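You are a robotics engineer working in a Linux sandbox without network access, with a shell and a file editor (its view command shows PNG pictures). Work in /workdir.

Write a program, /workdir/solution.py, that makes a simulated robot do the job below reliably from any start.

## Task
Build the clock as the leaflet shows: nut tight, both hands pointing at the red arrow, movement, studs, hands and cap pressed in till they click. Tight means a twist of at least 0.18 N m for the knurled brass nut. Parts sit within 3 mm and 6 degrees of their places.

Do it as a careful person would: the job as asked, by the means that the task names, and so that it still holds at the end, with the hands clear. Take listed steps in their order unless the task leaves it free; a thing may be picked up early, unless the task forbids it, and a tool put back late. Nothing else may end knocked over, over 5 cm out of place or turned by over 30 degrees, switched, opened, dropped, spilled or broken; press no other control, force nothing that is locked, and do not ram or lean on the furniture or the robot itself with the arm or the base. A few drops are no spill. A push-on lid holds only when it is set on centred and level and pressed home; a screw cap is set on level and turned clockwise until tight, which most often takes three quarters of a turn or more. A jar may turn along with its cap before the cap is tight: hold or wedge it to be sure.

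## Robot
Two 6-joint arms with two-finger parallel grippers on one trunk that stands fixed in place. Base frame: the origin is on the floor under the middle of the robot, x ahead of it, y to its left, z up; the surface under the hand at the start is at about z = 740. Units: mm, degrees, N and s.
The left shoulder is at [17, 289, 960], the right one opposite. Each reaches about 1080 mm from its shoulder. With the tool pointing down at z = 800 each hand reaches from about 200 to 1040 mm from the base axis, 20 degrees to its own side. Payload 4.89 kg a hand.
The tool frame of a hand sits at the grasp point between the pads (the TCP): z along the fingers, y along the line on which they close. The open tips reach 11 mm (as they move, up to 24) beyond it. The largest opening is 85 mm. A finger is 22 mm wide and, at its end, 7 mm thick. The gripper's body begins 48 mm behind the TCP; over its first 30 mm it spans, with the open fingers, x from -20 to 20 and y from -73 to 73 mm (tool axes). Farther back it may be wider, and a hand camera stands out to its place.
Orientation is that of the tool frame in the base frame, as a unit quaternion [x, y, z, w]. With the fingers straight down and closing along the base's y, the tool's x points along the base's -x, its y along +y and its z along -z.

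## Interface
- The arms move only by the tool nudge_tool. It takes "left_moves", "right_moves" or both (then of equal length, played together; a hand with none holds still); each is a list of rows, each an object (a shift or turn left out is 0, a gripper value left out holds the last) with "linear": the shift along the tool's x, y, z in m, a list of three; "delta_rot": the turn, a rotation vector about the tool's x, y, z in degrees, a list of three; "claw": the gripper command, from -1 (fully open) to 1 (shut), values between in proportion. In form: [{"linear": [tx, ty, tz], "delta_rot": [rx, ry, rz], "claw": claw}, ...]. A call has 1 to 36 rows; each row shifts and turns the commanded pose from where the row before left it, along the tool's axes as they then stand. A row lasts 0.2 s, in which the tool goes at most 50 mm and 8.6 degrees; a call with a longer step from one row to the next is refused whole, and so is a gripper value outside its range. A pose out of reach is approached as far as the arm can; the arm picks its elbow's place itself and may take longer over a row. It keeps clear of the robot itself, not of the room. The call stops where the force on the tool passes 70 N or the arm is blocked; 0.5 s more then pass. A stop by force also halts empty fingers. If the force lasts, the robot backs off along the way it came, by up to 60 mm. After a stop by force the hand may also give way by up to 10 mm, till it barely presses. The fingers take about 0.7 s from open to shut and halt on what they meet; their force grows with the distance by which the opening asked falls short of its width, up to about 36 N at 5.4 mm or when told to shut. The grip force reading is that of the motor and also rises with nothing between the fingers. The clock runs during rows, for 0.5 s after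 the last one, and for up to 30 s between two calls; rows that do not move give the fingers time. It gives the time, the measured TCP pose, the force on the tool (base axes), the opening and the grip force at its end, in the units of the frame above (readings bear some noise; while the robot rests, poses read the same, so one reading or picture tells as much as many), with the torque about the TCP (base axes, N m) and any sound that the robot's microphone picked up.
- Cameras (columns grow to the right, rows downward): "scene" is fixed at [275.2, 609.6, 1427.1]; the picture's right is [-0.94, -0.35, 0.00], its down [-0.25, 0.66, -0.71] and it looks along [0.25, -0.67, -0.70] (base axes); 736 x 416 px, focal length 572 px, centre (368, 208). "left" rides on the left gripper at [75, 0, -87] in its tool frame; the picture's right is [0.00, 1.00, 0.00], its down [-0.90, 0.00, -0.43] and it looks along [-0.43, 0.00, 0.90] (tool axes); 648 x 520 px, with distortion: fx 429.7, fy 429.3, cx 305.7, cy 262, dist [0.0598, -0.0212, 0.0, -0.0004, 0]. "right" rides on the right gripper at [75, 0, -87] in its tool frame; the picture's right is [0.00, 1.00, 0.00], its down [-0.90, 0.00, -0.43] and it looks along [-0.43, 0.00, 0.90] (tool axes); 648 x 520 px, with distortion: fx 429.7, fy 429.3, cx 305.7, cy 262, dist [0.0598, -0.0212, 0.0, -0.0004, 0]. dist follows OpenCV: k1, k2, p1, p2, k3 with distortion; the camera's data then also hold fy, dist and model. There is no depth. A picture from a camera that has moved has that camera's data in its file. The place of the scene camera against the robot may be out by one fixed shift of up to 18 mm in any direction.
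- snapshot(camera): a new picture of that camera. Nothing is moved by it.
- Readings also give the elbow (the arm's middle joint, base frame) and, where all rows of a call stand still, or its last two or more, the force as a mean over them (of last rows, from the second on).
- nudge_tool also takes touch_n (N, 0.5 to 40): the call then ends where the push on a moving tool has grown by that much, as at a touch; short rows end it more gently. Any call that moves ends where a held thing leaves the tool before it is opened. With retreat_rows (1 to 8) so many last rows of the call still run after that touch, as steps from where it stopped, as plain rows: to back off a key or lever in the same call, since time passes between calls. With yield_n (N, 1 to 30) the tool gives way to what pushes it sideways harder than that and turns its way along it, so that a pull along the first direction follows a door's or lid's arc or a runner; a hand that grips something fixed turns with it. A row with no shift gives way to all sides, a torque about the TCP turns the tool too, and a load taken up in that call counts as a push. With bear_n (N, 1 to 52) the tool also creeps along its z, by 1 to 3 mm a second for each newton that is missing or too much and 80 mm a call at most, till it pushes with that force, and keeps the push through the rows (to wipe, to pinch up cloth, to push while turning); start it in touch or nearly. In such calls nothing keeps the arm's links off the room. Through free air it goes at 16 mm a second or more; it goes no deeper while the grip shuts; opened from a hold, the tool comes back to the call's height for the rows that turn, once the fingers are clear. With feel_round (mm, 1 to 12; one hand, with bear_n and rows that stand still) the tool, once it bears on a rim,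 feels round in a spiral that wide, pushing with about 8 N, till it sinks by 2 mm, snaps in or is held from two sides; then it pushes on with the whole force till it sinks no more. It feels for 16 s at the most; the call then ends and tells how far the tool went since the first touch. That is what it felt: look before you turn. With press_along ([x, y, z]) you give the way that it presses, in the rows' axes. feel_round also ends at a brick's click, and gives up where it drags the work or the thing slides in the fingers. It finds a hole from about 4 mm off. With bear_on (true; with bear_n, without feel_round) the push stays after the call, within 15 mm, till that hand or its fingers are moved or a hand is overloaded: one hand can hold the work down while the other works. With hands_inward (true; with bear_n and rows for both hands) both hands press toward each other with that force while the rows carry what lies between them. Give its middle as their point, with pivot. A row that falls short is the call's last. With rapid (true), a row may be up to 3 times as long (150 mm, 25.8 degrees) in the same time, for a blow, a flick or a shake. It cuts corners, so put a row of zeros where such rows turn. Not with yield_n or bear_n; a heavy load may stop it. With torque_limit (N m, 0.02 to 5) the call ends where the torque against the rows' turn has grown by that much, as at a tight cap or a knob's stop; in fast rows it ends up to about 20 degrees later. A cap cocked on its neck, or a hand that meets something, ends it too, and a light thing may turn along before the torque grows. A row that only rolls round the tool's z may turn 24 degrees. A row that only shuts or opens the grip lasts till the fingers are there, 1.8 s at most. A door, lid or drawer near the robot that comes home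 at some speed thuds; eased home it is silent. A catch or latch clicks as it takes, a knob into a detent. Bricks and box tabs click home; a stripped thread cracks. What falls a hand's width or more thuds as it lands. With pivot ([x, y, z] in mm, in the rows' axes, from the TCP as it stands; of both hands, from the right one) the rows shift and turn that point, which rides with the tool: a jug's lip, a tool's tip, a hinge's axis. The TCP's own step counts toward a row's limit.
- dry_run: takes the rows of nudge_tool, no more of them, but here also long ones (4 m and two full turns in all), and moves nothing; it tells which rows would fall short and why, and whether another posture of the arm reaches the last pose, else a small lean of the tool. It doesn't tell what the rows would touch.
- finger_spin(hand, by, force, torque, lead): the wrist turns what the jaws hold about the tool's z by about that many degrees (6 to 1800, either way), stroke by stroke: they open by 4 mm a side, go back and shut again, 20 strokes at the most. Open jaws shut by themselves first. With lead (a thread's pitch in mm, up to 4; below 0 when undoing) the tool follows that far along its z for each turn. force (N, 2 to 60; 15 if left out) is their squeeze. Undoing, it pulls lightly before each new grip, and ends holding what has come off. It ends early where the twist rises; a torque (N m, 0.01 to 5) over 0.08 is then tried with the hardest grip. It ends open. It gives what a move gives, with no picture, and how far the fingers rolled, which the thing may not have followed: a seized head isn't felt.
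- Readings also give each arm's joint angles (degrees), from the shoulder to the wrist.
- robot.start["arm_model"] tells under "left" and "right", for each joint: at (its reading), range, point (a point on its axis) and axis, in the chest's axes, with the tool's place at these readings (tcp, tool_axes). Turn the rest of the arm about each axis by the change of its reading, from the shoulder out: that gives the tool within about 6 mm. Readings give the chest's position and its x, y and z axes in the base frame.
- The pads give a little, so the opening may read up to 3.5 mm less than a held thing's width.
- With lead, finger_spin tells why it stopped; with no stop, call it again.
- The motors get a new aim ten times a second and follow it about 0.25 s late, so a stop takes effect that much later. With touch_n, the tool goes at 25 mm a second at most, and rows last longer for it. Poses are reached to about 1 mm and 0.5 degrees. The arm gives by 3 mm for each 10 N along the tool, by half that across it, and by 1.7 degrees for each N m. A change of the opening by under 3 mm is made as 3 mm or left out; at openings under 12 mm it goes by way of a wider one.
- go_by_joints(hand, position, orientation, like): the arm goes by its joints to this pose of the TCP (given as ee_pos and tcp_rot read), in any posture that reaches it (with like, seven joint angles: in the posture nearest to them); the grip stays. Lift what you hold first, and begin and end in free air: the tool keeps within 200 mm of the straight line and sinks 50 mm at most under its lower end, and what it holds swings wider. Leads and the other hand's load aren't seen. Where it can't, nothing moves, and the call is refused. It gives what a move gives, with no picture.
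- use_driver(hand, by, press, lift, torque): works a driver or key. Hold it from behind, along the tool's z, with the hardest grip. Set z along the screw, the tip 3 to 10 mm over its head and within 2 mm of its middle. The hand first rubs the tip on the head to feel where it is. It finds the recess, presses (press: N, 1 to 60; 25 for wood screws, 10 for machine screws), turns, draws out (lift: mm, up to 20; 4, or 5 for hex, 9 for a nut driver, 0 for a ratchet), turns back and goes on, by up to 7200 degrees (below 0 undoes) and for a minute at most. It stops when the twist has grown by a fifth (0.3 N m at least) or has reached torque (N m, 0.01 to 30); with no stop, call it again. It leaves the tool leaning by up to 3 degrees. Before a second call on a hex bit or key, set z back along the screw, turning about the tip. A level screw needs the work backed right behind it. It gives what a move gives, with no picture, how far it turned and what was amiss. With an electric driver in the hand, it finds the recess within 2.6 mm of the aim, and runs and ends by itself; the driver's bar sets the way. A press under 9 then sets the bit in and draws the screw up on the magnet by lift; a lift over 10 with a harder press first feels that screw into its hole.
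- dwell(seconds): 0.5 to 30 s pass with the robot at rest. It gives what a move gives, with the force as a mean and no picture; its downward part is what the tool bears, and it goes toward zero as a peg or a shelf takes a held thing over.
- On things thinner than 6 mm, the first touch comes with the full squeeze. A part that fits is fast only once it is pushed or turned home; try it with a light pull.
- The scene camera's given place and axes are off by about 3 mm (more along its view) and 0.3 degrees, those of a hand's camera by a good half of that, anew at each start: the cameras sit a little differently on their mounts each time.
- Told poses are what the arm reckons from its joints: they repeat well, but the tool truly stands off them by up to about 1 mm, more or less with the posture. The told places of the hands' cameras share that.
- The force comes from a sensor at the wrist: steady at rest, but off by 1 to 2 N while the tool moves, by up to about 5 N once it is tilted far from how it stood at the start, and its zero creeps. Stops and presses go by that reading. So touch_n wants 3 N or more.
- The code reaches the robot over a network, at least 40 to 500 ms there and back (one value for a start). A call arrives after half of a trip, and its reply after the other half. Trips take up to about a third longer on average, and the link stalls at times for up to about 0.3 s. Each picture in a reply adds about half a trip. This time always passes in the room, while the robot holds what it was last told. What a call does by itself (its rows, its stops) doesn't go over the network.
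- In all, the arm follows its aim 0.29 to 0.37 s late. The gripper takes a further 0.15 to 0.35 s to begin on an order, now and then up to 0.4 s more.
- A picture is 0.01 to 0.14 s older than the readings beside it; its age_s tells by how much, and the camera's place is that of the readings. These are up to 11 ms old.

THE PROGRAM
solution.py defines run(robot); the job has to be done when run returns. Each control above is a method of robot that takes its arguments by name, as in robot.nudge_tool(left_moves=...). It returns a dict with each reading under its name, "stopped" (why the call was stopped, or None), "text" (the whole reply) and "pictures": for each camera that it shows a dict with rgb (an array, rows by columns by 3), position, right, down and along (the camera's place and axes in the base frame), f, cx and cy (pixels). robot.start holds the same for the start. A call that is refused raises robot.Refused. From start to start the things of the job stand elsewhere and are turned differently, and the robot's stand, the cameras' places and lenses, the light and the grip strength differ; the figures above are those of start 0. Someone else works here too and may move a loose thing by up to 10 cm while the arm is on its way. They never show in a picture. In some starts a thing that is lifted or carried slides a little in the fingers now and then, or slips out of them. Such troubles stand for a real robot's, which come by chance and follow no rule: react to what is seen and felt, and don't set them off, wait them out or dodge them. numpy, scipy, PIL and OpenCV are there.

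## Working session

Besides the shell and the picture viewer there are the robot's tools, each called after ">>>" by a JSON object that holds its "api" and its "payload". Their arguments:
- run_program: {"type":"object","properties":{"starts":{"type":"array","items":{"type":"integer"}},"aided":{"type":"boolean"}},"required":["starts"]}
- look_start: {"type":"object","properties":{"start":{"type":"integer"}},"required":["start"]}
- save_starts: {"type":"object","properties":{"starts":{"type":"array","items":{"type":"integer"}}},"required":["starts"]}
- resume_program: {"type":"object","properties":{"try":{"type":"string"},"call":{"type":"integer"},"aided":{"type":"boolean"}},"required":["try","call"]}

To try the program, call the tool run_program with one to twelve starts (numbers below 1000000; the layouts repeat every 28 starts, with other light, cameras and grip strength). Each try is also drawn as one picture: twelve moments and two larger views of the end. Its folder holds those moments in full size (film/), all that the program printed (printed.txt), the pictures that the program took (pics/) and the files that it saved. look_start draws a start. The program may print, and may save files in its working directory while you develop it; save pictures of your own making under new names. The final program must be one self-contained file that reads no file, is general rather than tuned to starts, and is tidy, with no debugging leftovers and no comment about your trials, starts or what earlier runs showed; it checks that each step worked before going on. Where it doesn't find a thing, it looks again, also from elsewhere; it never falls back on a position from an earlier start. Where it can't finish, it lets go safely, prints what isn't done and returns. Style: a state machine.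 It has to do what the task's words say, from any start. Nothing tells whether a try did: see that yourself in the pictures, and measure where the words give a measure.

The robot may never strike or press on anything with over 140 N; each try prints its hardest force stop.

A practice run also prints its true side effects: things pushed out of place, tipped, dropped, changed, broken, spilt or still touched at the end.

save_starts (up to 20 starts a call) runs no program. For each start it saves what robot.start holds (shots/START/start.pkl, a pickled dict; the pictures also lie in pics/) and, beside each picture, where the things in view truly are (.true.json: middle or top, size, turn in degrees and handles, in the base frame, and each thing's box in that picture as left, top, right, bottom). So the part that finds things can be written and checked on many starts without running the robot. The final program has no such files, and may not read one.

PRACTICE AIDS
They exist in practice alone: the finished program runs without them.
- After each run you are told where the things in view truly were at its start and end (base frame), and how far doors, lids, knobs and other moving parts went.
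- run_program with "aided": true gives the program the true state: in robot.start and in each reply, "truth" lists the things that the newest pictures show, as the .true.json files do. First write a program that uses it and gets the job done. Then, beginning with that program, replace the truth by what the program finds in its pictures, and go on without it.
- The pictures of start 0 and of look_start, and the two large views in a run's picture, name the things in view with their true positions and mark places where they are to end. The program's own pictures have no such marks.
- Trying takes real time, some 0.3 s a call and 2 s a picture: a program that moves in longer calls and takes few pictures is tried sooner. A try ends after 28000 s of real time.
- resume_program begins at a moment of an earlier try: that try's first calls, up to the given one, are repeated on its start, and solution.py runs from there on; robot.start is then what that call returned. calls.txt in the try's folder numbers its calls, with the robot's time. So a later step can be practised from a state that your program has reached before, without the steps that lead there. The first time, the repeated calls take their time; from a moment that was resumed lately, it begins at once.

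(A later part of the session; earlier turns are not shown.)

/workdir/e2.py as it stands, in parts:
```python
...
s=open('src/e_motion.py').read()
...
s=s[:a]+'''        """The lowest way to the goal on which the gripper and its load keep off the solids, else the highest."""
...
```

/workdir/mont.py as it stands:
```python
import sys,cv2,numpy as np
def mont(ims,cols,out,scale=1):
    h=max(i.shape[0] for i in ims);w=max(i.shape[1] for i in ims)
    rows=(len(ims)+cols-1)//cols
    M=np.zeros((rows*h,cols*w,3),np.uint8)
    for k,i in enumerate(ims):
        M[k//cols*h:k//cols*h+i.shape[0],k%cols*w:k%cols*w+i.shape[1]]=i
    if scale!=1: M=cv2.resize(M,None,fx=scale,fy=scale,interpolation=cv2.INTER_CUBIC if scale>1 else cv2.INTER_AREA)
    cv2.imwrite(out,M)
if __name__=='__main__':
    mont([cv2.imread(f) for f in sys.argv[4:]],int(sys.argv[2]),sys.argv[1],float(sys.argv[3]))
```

View /workdir/v/m.png

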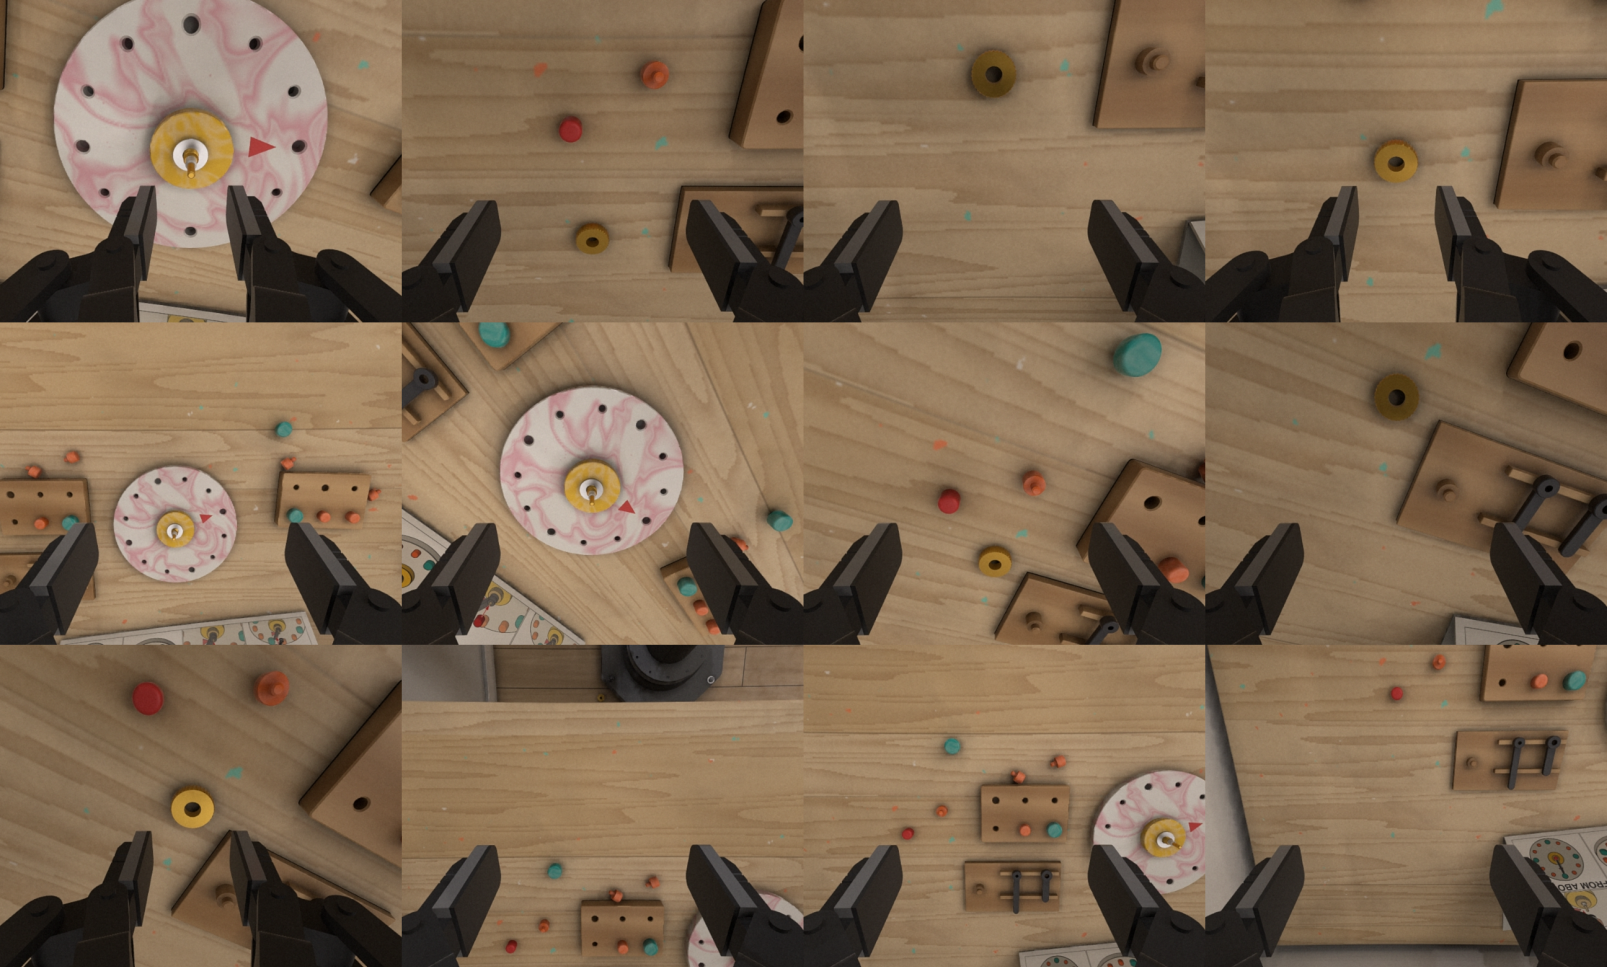

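```bash
cd /workdir; cat src/e_motion.py
```

```text
# ---------------------------------------------------------------- the arms

ROW_SHIFT, ROW_TURN, ROW_ROLL, MOST_ROWS = 46.0, 8.3, 23.5, 36
TRAVEL_HEIGHT = 850
ARM_GIVE = 0.65     # mm for each newton


class Trouble(Exception):
    """A step didn't work out; the job goes on from a new look at the table."""


class Arm:
    """Kinematics of one arm, from the model that the robot gives."""

    JOINTS = [0, 1, 3, 4, 5, 6]

    def __init__(self, model, chest):
        self.zero = np.array(model["at"], float)[self.JOINTS]
        self.limits = np.array(model["range"], float)[self.JOINTS] + (6, -6)
        self.limits[2, 0] = 14.0
        self.limits[4] = 18.0, 162.0
        self.points = carry(chest, model["point"])[self.JOINTS]
        self.axes = np.array([unit(chest[:3, :3] @ model["axis"][j]) for j in self.JOINTS])
        tool_x, _, tool_z = np.array(model["tool_axes"], float)
        self.tool = chest @ pose(model["tcp"], frame(tool_z, tool_x))

    def forward(self, angles):
        """The tool's pose, and a point and the axis of each joint."""
        chain, points, axes = np.eye(4), [], []
        for point, axis, angle in zip(self.points, self.axes, angles - self.zero):
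            points.append(carry(chain, point))
            axes.append(chain[:3, :3] @ axis)
            spin = turn(axis, angle)
            chain = chain @ pose(point - spin @ point, spin)
        return chain @ self.tool, np.array(points), np.array(axes)

    def solve(self, goal):
        """Joint angles for the pose, in the posture of the start, or None if it is out of reach."""
        angles = self.zero.copy()
        for whole in (False, True):
            for _ in range(25):
                at, points, axes = self.forward(angles)
                if whole:
                    askew = cv2.Rodrigues(goal[:3, :3] @ at[:3, :3].T)[0].ravel()
                else:
                    askew = np.cross(at[:3, 2], goal[:3, 2])
                error = np.r_[goal[:3, 3] - at[:3, 3], 400 * askew]
                if np.linalg.norm(error) < (0.5 if whole else 10.0):
                    break
                slopes = np.vstack([np.cross(axes, at[:3, 3] - points).T, 400 * axes.T])
                change = np.degrees(np.linalg.solve(slopes.T @ slopes + 200 * np.eye(6), slopes.T @ error))
                angles += change * min(1.0, 25 / np.abs(change).max())
            else:
                return None
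            roll = bearing(at[:3, :3].T @ goal[:3, 0]) * np.sign(axes[5] @ at[:3, 2])
            angles[5] = wrapped(angles[5] + (0 if whole else roll))
        return angles if np.all((angles > self.limits[:, 0]) & (angles < self.limits[:, 1])) else None

    def reaches(self, *goals):
        return all(self.solve(goal) is not None for goal in goals)

    def roll_range(self, angles):
        """How far the tool can roll about its z from these joint angles, back and ahead."""
        return np.sort((self.limits[5] - angles[5]) * np.sign(self.axes[5] @ self.tool[:3, 2])) + (6, -6)

    def outward(self, place):
        """The bearing of a place from the arm's base."""
        return bearing(place - self.points[0])


def claw_for(gap):
    return float(np.clip(1 - 2 * gap / FULL_GAP, -1, 1))


def between(a, b, share):
    spin = turn(turn_vector(a[:3, :3].T @ b[:3, :3]), share)
    return pose(a[:3, 3] + share * (b[:3, 3] - a[:3, 3]), a[:3, :3] @ spin)


def row_count(a, b, shift=ROW_SHIFT):
    """How many rows it takes from one pose to the other, not rounded."""
    return max(np.linalg.norm(b[:3, 3] - a[:3, 3]) / shift,
               np.linalg.norm(turn_vector(a[:3, :3].T @ b[:3, :3])) / ROW_TURN)


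def straight(a, b, shift=ROW_SHIFT):
    n = max(1, int(np.ceil(row_count(a, b, shift))))
    return [between(a, b, (i + 1) / n) for i in range(n)]


def screwed(start, degrees, pitch=0.0):
    """Poses that roll the tool about its z, and advance it along that by the pitch for each turn."""
    n = max(1, int(np.ceil(abs(degrees) / ROW_ROLL)))
    return [start @ pose(angle / 360 * pitch * Z, turn(Z, angle)) for angle in degrees * np.arange(1, n + 1) / n]


class Rig:
    """The robot's hands and cameras. It keeps the pose that each hand was last told to take."""

    def __init__(self, robot):
        self.robot, self.readings = robot, dict(robot.start)
        chest = pose(robot.start["chest position"], np.array(robot.start["chest axes"], float).T)
        self.arms = {hand: Arm(robot.start["arm_model"][hand], chest) for hand in HANDS}
        self.aim = {hand: self.tool(hand) for hand in HANDS}
        self.aim_age = dict.fromkeys(HANDS, 5)
        self.mount = {hand: np.zeros(6) for hand in HANDS}
        self.wood = dict.fromkeys(HANDS)
        self.clicks = 0

    def tool(self, hand):
        return pose(self.readings[hand + "_ee_pos"], Rotation.from_quat(self.readings[hand + "_tcp_rot"]).as_matrix())

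    def angles(self, hand):
        return np.array(self.readings[hand + "_joint angles"], float)[Arm.JOINTS]

    def gap(self, hand):
        return self.readings[hand + "_finger_gap"]

    def squeeze(self, hand):
        return self.readings[hand + "_grasp_force"]

    def height_over(self, hand, goal):
        return self.tool(hand)[2, 3] - goal[2, 3]

    def twist(self, hand):
        """The torque on the tool about the vertical."""
        return self.readings[hand + "_torque"][2]

    def call(self, control, **arguments):
        try:
            reply = getattr(self.robot, control)(**arguments)
        except self.robot.Refused as refusal:
            raise Trouble(f"{control} was refused: {refusal}") from None
        self.readings.update(reply)
        self.clicks += any(line.startswith("heard") and "snap" in line for line in reply["text"].splitlines())
        return reply

    def snapshot(self, hand):
        picture = self.call("snapshot", camera=hand)["pictures"][hand]
        view = View(picture, hand, self.tool(hand), self.gap(hand), self.wood[hand])
        view.correct(self.mount[hand])
        self.wood[hand] = view.wood
        return view

    def forget_aim(self, hand, age=0):
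        self.aim[hand], self.aim_age[hand] = self.tool(hand), age

    def follow(self, paths, gap=None, **options):
        """Plays lists of poses, a row each, and tells why the call stopped early, if it did."""
        length = max(map(len, paths.values()))
        for first in range(0, length, MOST_ROWS):
            moves = {}
            for hand, path in paths.items():
                moves[hand + "_moves"] = rows = []
                for i in range(first, min(length, first + MOST_ROWS)):
                    goal = path[min(i, len(path) - 1)]
                    step = inverse(self.aim[hand]) @ goal
                    rows.append({"linear": (step[:3, 3] / 1000).round(7).tolist(),
                                 "delta_rot": turn_vector(step[:3, :3]).round(5).tolist()})
                    self.aim[hand] = goal
                if gap is not None and first == 0:
                    rows[0]["claw"] = claw_for(gap)
            stopped = self.call("nudge_tool", **moves, **options)["stopped"]
            for hand in paths:
                self.reconcile(hand, bool(stopped), "bear_n" in options)
            if stopped:
                return stopped
        return None

    def reconcile(self, hand, stopped, crept):
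        """After a stop the aim starts anew at the reading, and then settles over the next moves."""
        if stopped or crept or row_count(self.aim[hand], self.tool(hand), 25.0) > 0.25:
            self.forget_aim(hand, int(stopped))
        else:
            self.aim_age[hand] += 1
            self.aim[hand] = between(self.aim[hand], self.tool(hand), 1 / min(self.aim_age[hand], 8))

    def grip(self, hand, gap):
        self.call("nudge_tool", **{hand + "_moves": [{"claw": claw_for(gap)}]})
        return self.gap(hand)

    def slide(self, hand, goal, shift=ROW_SHIFT, **options):
        return self.follow({hand: straight(self.aim[hand], goal, shift)}, **options)

    def rise(self, hand, height):
        return self.slide(hand, shifted(self.aim[hand], height * Z), 20.0)

    def touch(self, hand, goal, force=5.0, shift=5.0):
        """Goes slowly to the goal, or till the tool meets something; tells how far it stays short."""
        self.slide(hand, goal, shift, touch_n=force)
        return float((goal[:3, 3] - self.tool(hand)[:3, 3]) @ unit(goal[:3, 2]))

    def push(self, hand, force):
        """Pushes straight down till the force is reached, and eases off."""
        self.touch(hand, shifted(self.aim[hand], -(ARM_GIVE * force + 6) * Z), force, 1.5)

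    def feel_in(self, hand, force, width):
        """Feels round for the hole under the held part, and pushes it in with this force."""
        down = self.aim[hand][:3, :3].T @ -Z
        self.follow({hand: [self.aim[hand]] * 4}, bear_n=force, press_along=down.round(4).tolist(), feel_round=width)

    def route(self, hand, goal, height):
        """A way to the goal in three legs: up to the height, across with the wrist turning evenly, and down."""
        arm, start = self.arms[hand], self.aim[hand]
        above_start = shifted(start, Z * max(0.0, height - start[2, 3]))
        above_goal = shifted(goal, Z * max(0.0, height - goal[2, 3]))
        first, last = self.angles(hand), arm.solve(goal)
        if last is None:
            raise Trouble(f"the {hand} hand can't reach {goal[:3, 3].round()}")
        askew = [inverse(arm.forward(q)[0]) @ at for q, at in ((first, start), (last, goal))]

        def on_the_way(share, lag):
            turned = arm.forward(first + share * (last - first))[0] @ between(*askew, share)
            return pose(between(above_start, above_goal, share ** lag)[:3, 3], turned[:3, :3])

        # Where the arm would have to stretch too far, the shift lags behind the turn.
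        lag = 1 if arm.reaches(*(on_the_way(share, 1) for share in (0.25, 0.5, 0.75))) else 3
        n = max(1, int(np.ceil(max(row_count(above_start, above_goal), np.abs(last - first)[3:].max() / 12))))
        while True:
            across = [on_the_way(share, lag) for share in np.arange(1, n + 1) / n]
            longest = max(row_count(a, b) for a, b in zip([above_start] + across, across))
            if longest < 1.02:
                break
            n = max(n + 1, int(n * longest))
        up = straight(start, above_start) + [above_start] if height > start[2, 3] + 1 else []
        down = [above_goal] + straight(above_goal, goal) if height > goal[2, 3] + 1 else []
        return up, across, down

    def safe_route(self, hand, goal, solids, load):
        """The lowest way to the goal on which the gripper and its load keep off the solids, else the highest."""
        points = np.vstack([gripper_points(round(self.gap(hand))), load])
        far = level_distance(self.aim[hand][:3, 3], goal[:3, 3]) > 130
        way = None
        for height in range(TRAVEL_HEIGHT if far else TRAVEL_HEIGHT - 50, 1060, 25):
            up, across, down = self.route(hand, goal, height)
            if way and not self.arms[hand].reaches(*up[-1:], across[-1]):
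                break
            way, start = up + across + down, up[-1] if up else self.aim[hand]
            swept = [between(a, b, share) for a, b in zip([start] + across, across) for share in (0.33, 0.67, 1)]
            if all(clearance(carry(at, points), solids, 12.0) > 11 for at in swept):
                break
        return way

    def travel(self, goals, solids, load=(0 * Z,), gap=None):
        """Takes hands to poses in free air; the load is given by its points in tool axes."""
        routes = {hand: [self.aim[hand]] + self.safe_route(hand, goal, solids, load) for hand, goal in goals.items()}
        stopped = self.follow({hand: route[1:] for hand, route in routes.items()}, gap) or "out of reach"
        if any(row_count(self.tool(hand), goal, 16.0) > 0.5 for hand, goal in goals.items()):
            if "blocked" in stopped:
                for hand, route in routes.items():
                    self.back_off(hand, route)
            raise Trouble(f"a move fell short: {stopped.split(';')[0]}")

    def back_off(self, hand, route):
        """Goes two rows back on a route, so as not to lean on what was met there."""
        reached = np.argmin([row_count(at, self.tool(hand)) for at in route])
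        self.slide(hand, route[max(0, reached - 2)])
```

```bash
cd /workdir; cat src/a_geometry.py
```

```text
"""Builds the resin clock in the order of its leaflet.

Lengths are in mm and angles in degrees, in the base frame unless said otherwise.
A pose is a 4 x 4 matrix. A part's z axis points up when it sits in the clock,
and its x axis then points at the dial's red arrow.
"""
import itertools
from collections import namedtuple
from dataclasses import dataclass
from enum import Enum, auto
from functools import cached_property, lru_cache

import cv2
import numpy as np
from scipy.optimize import least_squares
from scipy.spatial import ConvexHull
from scipy.spatial.transform import Rotation

X, Y, Z = np.eye(3)
TABLE = 740.0
HANDS = ("left", "right")
SIDE = {"left": 1.0, "right": -1.0}
OTHER = {"left": "right", "right": "left"}


# ---------------------------------------------------------------- geometry

def unit(v):
    return np.asarray(v, float) / np.linalg.norm(v)


def turn(axis, degrees):
    return cv2.Rodrigues(np.asarray(axis, float) * np.radians(degrees))[0]


def turn_vector(matrix):
    return Rotation.from_matrix(matrix).as_rotvec(degrees=True)


def angle_between(a, b):
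    return float(np.degrees(np.arccos(np.clip(unit(a) @ unit(b), -1, 1))))


def wrapped(degrees):
    return (degrees + 180.0) % 360.0 - 180.0


def heading(degrees):
    return np.array([np.cos(np.radians(degrees)), np.sin(np.radians(degrees)), 0.0])


def bearing(v):
    return float(np.degrees(np.arctan2(v[1], v[0])))


def frame(z, x):
    """The axes with this z, and with x as near to the given one as can be."""
    z = unit(z)
    x = unit(x - z * (z @ x))
    return np.column_stack([x, np.cross(z, x), z])


def pose(position=(0, 0, 0), axes=None):
    out = np.eye(4)
    out[:3, 3] = position
    if axes is not None:
        out[:3, :3] = axes
    return out


def shifted(at, by):
    return pose(at[:3, 3] + by, at[:3, :3])


def carry(at, points):
    return np.asarray(points, float) @ at[:3, :3].T + at[:3, 3]


def inverse(at):
    return pose(-at[:3, :3].T @ at[:3, 3], at[:3, :3].T)


def level_distance(a, b):
    return float(np.hypot(a[0] - b[0], a[1] - b[1]))


def laid_on(own, seen, weights):
    """The pose on the table that brings its own points nearest to the places where they are seen."""
    own, seen = (np.array([complex(*point[:2]) for point in points]) for points in (own, seen))
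    own_middle, seen_middle = np.average(own, weights=weights), np.average(seen, weights=weights)
    angle = np.angle(np.sum(weights * (seen - seen_middle) * np.conj(own - own_middle)))
    origin = seen_middle - own_middle * np.exp(1j * angle)
    return pose((origin.real, origin.imag, TABLE), turn(Z, np.degrees(angle)))


def lathe(*profile, sides=32):
    """Corner points of a convex turned piece with this (radius, z) profile."""
    a = np.linspace(0, 2 * np.pi, sides, endpoint=False)
    return np.vstack([np.column_stack([r * np.cos(a), r * np.sin(a), np.full(sides, z)])
                      for r, z in profile])


def prism(outline, *levels):
    return np.array([(x, y, z) for z in levels for x, y in outline], float)


def block(xs, ys, zs):
    return np.array(list(itertools.product(xs, ys, zs)), float)


def face_planes(points):
    equations = ConvexHull(points).equations
    return equations[np.unique(equations.round(2), axis=0, return_index=True)[1]]


class Solid:
    """A convex body that may stand in the way of the fingers or of a camera."""

    def __init__(self, points):
        self.points = points
        self.low, self.high = points.min(0), points.max(0)

    @cached_property
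    def faces(self):
        return face_planes(self.points)

    @cached_property
    def column(self):
        """The faces of the body together with all the room under it."""
        return face_planes(np.vstack([self.points, self.points * (1, 1, 0)]))

    def clearance(self, points, enough):
        """How far the nearest point stays from the body and the room under it, up to enough."""
        near = (points < self.high + enough).all(1) & (points[:, :2] > self.low[:2] - enough).all(1)
        if not near.any():
            return enough
        return min(enough, float((points[near] @ self.column[:, :3].T + self.column[:, 3]).max(1).min()))

    def crossed(self, eye, ends):
        """Which of the lines from the eye to the ends pass through the body."""
        at_eye = self.faces[:, :3] @ eye + self.faces[:, 3]
        rates = (ends - eye) @ self.faces[:, :3].T
        shares = -at_eye / np.where(rates == 0, 1e-9, rates)
        return np.where(rates < 0, shares, 0).max(1) < np.where(rates >= 0, shares, 1).min(1).clip(max=1)


def clearance(points, solids, enough):
    return min([enough, points[:, 2].min() - TABLE] + [solid.clearance(points, enough) for solid in solids])


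# ---------------------------------------------------------------- the kit

DIAL_RADIUS, DIAL_HEIGHT = 95.0, 16.0
HOLE_RING, HOLE_CHAMFER = 77.0, 1.2
HEAD, PIN = 12.0, 8.0
BUSH_TOP, SPINDLE_TOP = 39.0, 59.0
WASHER_BORE = 10.4
CASE_OUTLINE = [(18, -6), (18, 6), (6, 18), (-14, 18), (-18, 14), (-18, -14), (-14, -18), (6, -18)]


@dataclass(frozen=True, eq=False)
class Kind:
    """One sort of part. Its levels are taken along its own z axis."""
    name: str
    colour: str
    pieces: tuple           # convex, the main one first
    width: float            # of the round piece that it is set in by
    tips: tuple             # levels on it that the finger tips may reach, the best first
    seat: float             # its level over the dial's foot in the finished clock
    straddle: float         # the opening at which the finger tips bear on its top
    handle: float = None    # the level up to which a hand covers it that passes it on
    pin: float = 0.0
    clicks: bool = True
    keyed: bool = False

    @cached_property
    def points(self):
        return np.vstack(self.pieces)

    @cached_property
    def top(self):
        return float(self.pieces[0][:, 2].max())

    @cached_property
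    def middle(self):
        return self.top / 2

    @cached_property
    def radius(self):
        return float(np.hypot(*self.pieces[0][:, :2].T).max())

    @cached_property
    def size(self):
        return float(np.linalg.norm(self.points - Z * self.middle, axis=1).max())


def stud(name, colour, width, pin):
    r, p = width / 2, pin / 2
    pieces = (lathe((r - 0.3, 0), (r, 0.4), (r, HEAD - 1.5), (r - 1.2, HEAD), sides=24),
              lathe((p, 0), (p, 0.8 - PIN), (p - 0.7, -PIN), sides=16))
    return Kind(name, colour, pieces, width, (2.5,), DIAL_HEIGHT, 0.0, handle=-1.5, pin=pin)


def clock_hand(name, width, blade, length, seat, straddle):
    tip = [(length - blade / 2 + blade / 2 * np.cos(a), blade / 2 * np.sin(a))
           for a in np.linspace(-np.pi / 2, np.pi / 2, 9)]
    pieces = (lathe((width / 2, 0), (width / 2, 7), sides=24),
              prism([(0, blade / 2), (0, -blade / 2)] + tip, 2, 4.8))
    return Kind(name, "dark", pieces, width, (1.5,), seat, straddle, keyed=True)


MOVEMENT = Kind("movement", "works",
                (prism(CASE_OUTLINE, 0.2, 16), lathe((4.4, 16), (4.4, 32), sides=16),
                 lathe((2.1, 39.5), (2.1, 52), sides=12)),
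                9.0, (19.0,), 7.0, 14.0, handle=14.0, keyed=True)
COVER = Kind("cover", "yellow", (lathe((28.5, 0), (28.5, 9.2), (27.7, 10), sides=48),),
             57.0, (2.5,), 17.0, 24.0, clicks=False)
WASHER = Kind("washer", "steel", (lathe((12, 0), (12, 3)),), 24.0, (-3.0, 0.7), 27.0, 14.0, clicks=False)
NUT = Kind("nut", "brass", (lathe((14, 0), (14, 8)),), 28.0, (1.5,), 30.0, 16.0, clicks=False)
TEAL = stud("teal stud", "teal", 21.0, 8.6)
ORANGE = stud("orange stud", "orange", 15.6, 6.3)
HOUR = clock_hand("hour hand", 17.0, 10.0, 45.5, 38.5, 10.0)
MINUTE = clock_hand("minute hand", 14.2, 8.0, 66.0, 46.5, 7.0)
CAP = Kind("cap", "red", (lathe((7.8, 0), (7.8, 11.5), (6.6, 13), sides=24),),
           15.6, (2.0,), 53.5, 0.0, handle=5.0)
KINDS = (COVER, MOVEMENT, TEAL, ORANGE, CAP, NUT, HOUR, MINUTE, WASHER)
FLAT_KINDS = (COVER, WASHER, NUT, HOUR, MINUTE)


@dataclass(eq=False)
class Part:
    kind: Kind
    pose: np.ndarray
    misfit: float = 0.0
    examined: bool = False      # seen from close by
    tried: np.ndarray = None    # the line on which the fingers were to close on it

    @property
    def middle(self):
        return carry(self.pose, Z * self.kind.middle)

    @property
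    def axis(self):
        return self.pose[:3, 2]

    @property
    def tilt(self):
        return angle_between(self.axis, Z)

    @property
    def points(self):
        return carry(self.pose, self.kind.points)

    @property
    def pieces(self):
        return [carry(self.pose, piece) for piece in self.kind.pieces]

    @cached_property
    def solids(self):
        return [Solid(piece) for piece in self.pieces]

    def turned_over(self):
        return Part(self.kind, self.pose @ pose(self.kind.top * Z, turn(X, 180)), self.misfit)


def hole_places(dial):
    """The twelve stud holes at the dial's top, clockwise from the arrow."""
    return carry(dial, [HOLE_RING * heading(-30 * k) + DIAL_HEIGHT * Z for k in range(12)])


def hole_kind(k):
    return TEAL if k % 3 == 0 else ORANGE


class Step(namedtuple("Step", "kind hole", defaults=(None,))):
    """One part of the leaflet: on the spindle, or in a stud hole."""

    def seat(self, dial):
        place = 0 * Z if self.hole is None else HOLE_RING * heading(-30 * self.hole)
        return dial @ pose(place + self.kind.seat * Z)

    @property
    def entry(self):
        """How far over its seat the part may first touch something."""
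        if self.hole is not None:
            return PIN
        return DIAL_HEIGHT - MOVEMENT.seat if self.kind is MOVEMENT else SPINDLE_TOP - self.kind.seat

    def __str__(self):
        return self.kind.name + ("" if self.hole is None else f" at {self.hole or 12} o'clock")


LEAFLET = ([Step(kind) for kind in (MOVEMENT, COVER, WASHER, NUT)]
           + [Step(kind, k) for kind in (TEAL, ORANGE) for k in range(12) if hole_kind(k) is kind]
           + [Step(kind) for kind in (HOUR, MINUTE, CAP)])


# ---------------------------------------------------------------- the gripper

CAMERA_PLACE, CAMERA_AXIS = np.array([75.0, 0.0, -87.0]), unit([-0.43, 0.0, 0.9])
FINGER_HALF_WIDTH = 11.0
FULL_GAP = 85.0


def tip_reach(gap):
    """How far the finger tips stand beyond the TCP at this opening."""
    return float(np.sqrt(57.15 ** 2 - (gap / 2 - 6) ** 2) - 32.85)


def finger_pieces(gap):
    """Convex pieces that cover the fingers, in tool axes; each has its far face's corners first."""
    tip, g = tip_reach(gap), gap / 2

    def face(half_width, inner, outer, z):
        return block((-half_width, half_width), (inner, outer), (z,))

    pad = np.vstack([face(11, g, g + 7.2, tip), face(11, g, g + 7.2, tip - 38)])
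    back = np.vstack([face(8, g + 5, g + 14.5, tip - 4), face(14, g + 1, g + 20, tip - 36)])
    links = np.vstack([face(14, g + 1, g + 42, tip - 36), face(20, min(g, 8), 80, -52)])
    return [piece * (1, sign, 1) for sign in (1, -1) for piece in (pad, back, links)]


def skin(corners, counts):
    """A net of points on the faces of a piece with eight corners."""
    shares = np.array(list(itertools.product(*(np.linspace(0, 1, n) for n in counts))))
    shares = shares[((shares == 0) | (shares == 1)).any(1)]
    weights = [np.prod(np.where(corner, shares, 1 - shares), axis=1) for corner in block(*[(0, 1)] * 3)]
    return np.transpose(weights) @ corners


@lru_cache(maxsize=None)
def gripper_points(gap):
    """Points on the fingers, the gripper's body and its camera, in tool axes."""
    fingers = [skin(piece, counts) for piece, counts in zip(finger_pieces(gap), [(7, 7, 2), (7, 5, 3), (3, 3, 6)] * 2)]
    camera = skin(block((-25, 25), (-28, 28), (-25, 22)) + CAMERA_PLACE, (4, 4, 3))
    return np.vstack(fingers + [camera, lathe((42, -75), (45, -120), (50, -180), sides=12)])


def tool_axes(yaw, lean=0.0):
    """Fingers down, the camera behind them as seen along the yaw, the tips leaning ahead."""
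    return turn(Z, yaw) @ turn(Y, -lean) @ np.diag([-1.0, 1.0, -1.0])
```

```bash
cd /workdir; cat > last.py <<'E'
import sys,glob,cv2,numpy as np
from mont import mont
ims=[]
for d in sorted(glob.glob(f'runs/{sys.argv[1]}_start*')):
    f=sorted(glob.glob(d+'/pics/*.png'),key=lambda s:int(s.split('/')[-1].split('_')[0]))[-1]
    im=cv2.imread(f)[62:462,106:506].copy()
    cv2.putText(im,d.split('start')[-1],(5,25),0,0.8,(255,255,255),2)
    ims.append(im)
mont(ims,4,'v/m.png',1.0)
E
python3 last.py 052
```

```text
(no output)
```

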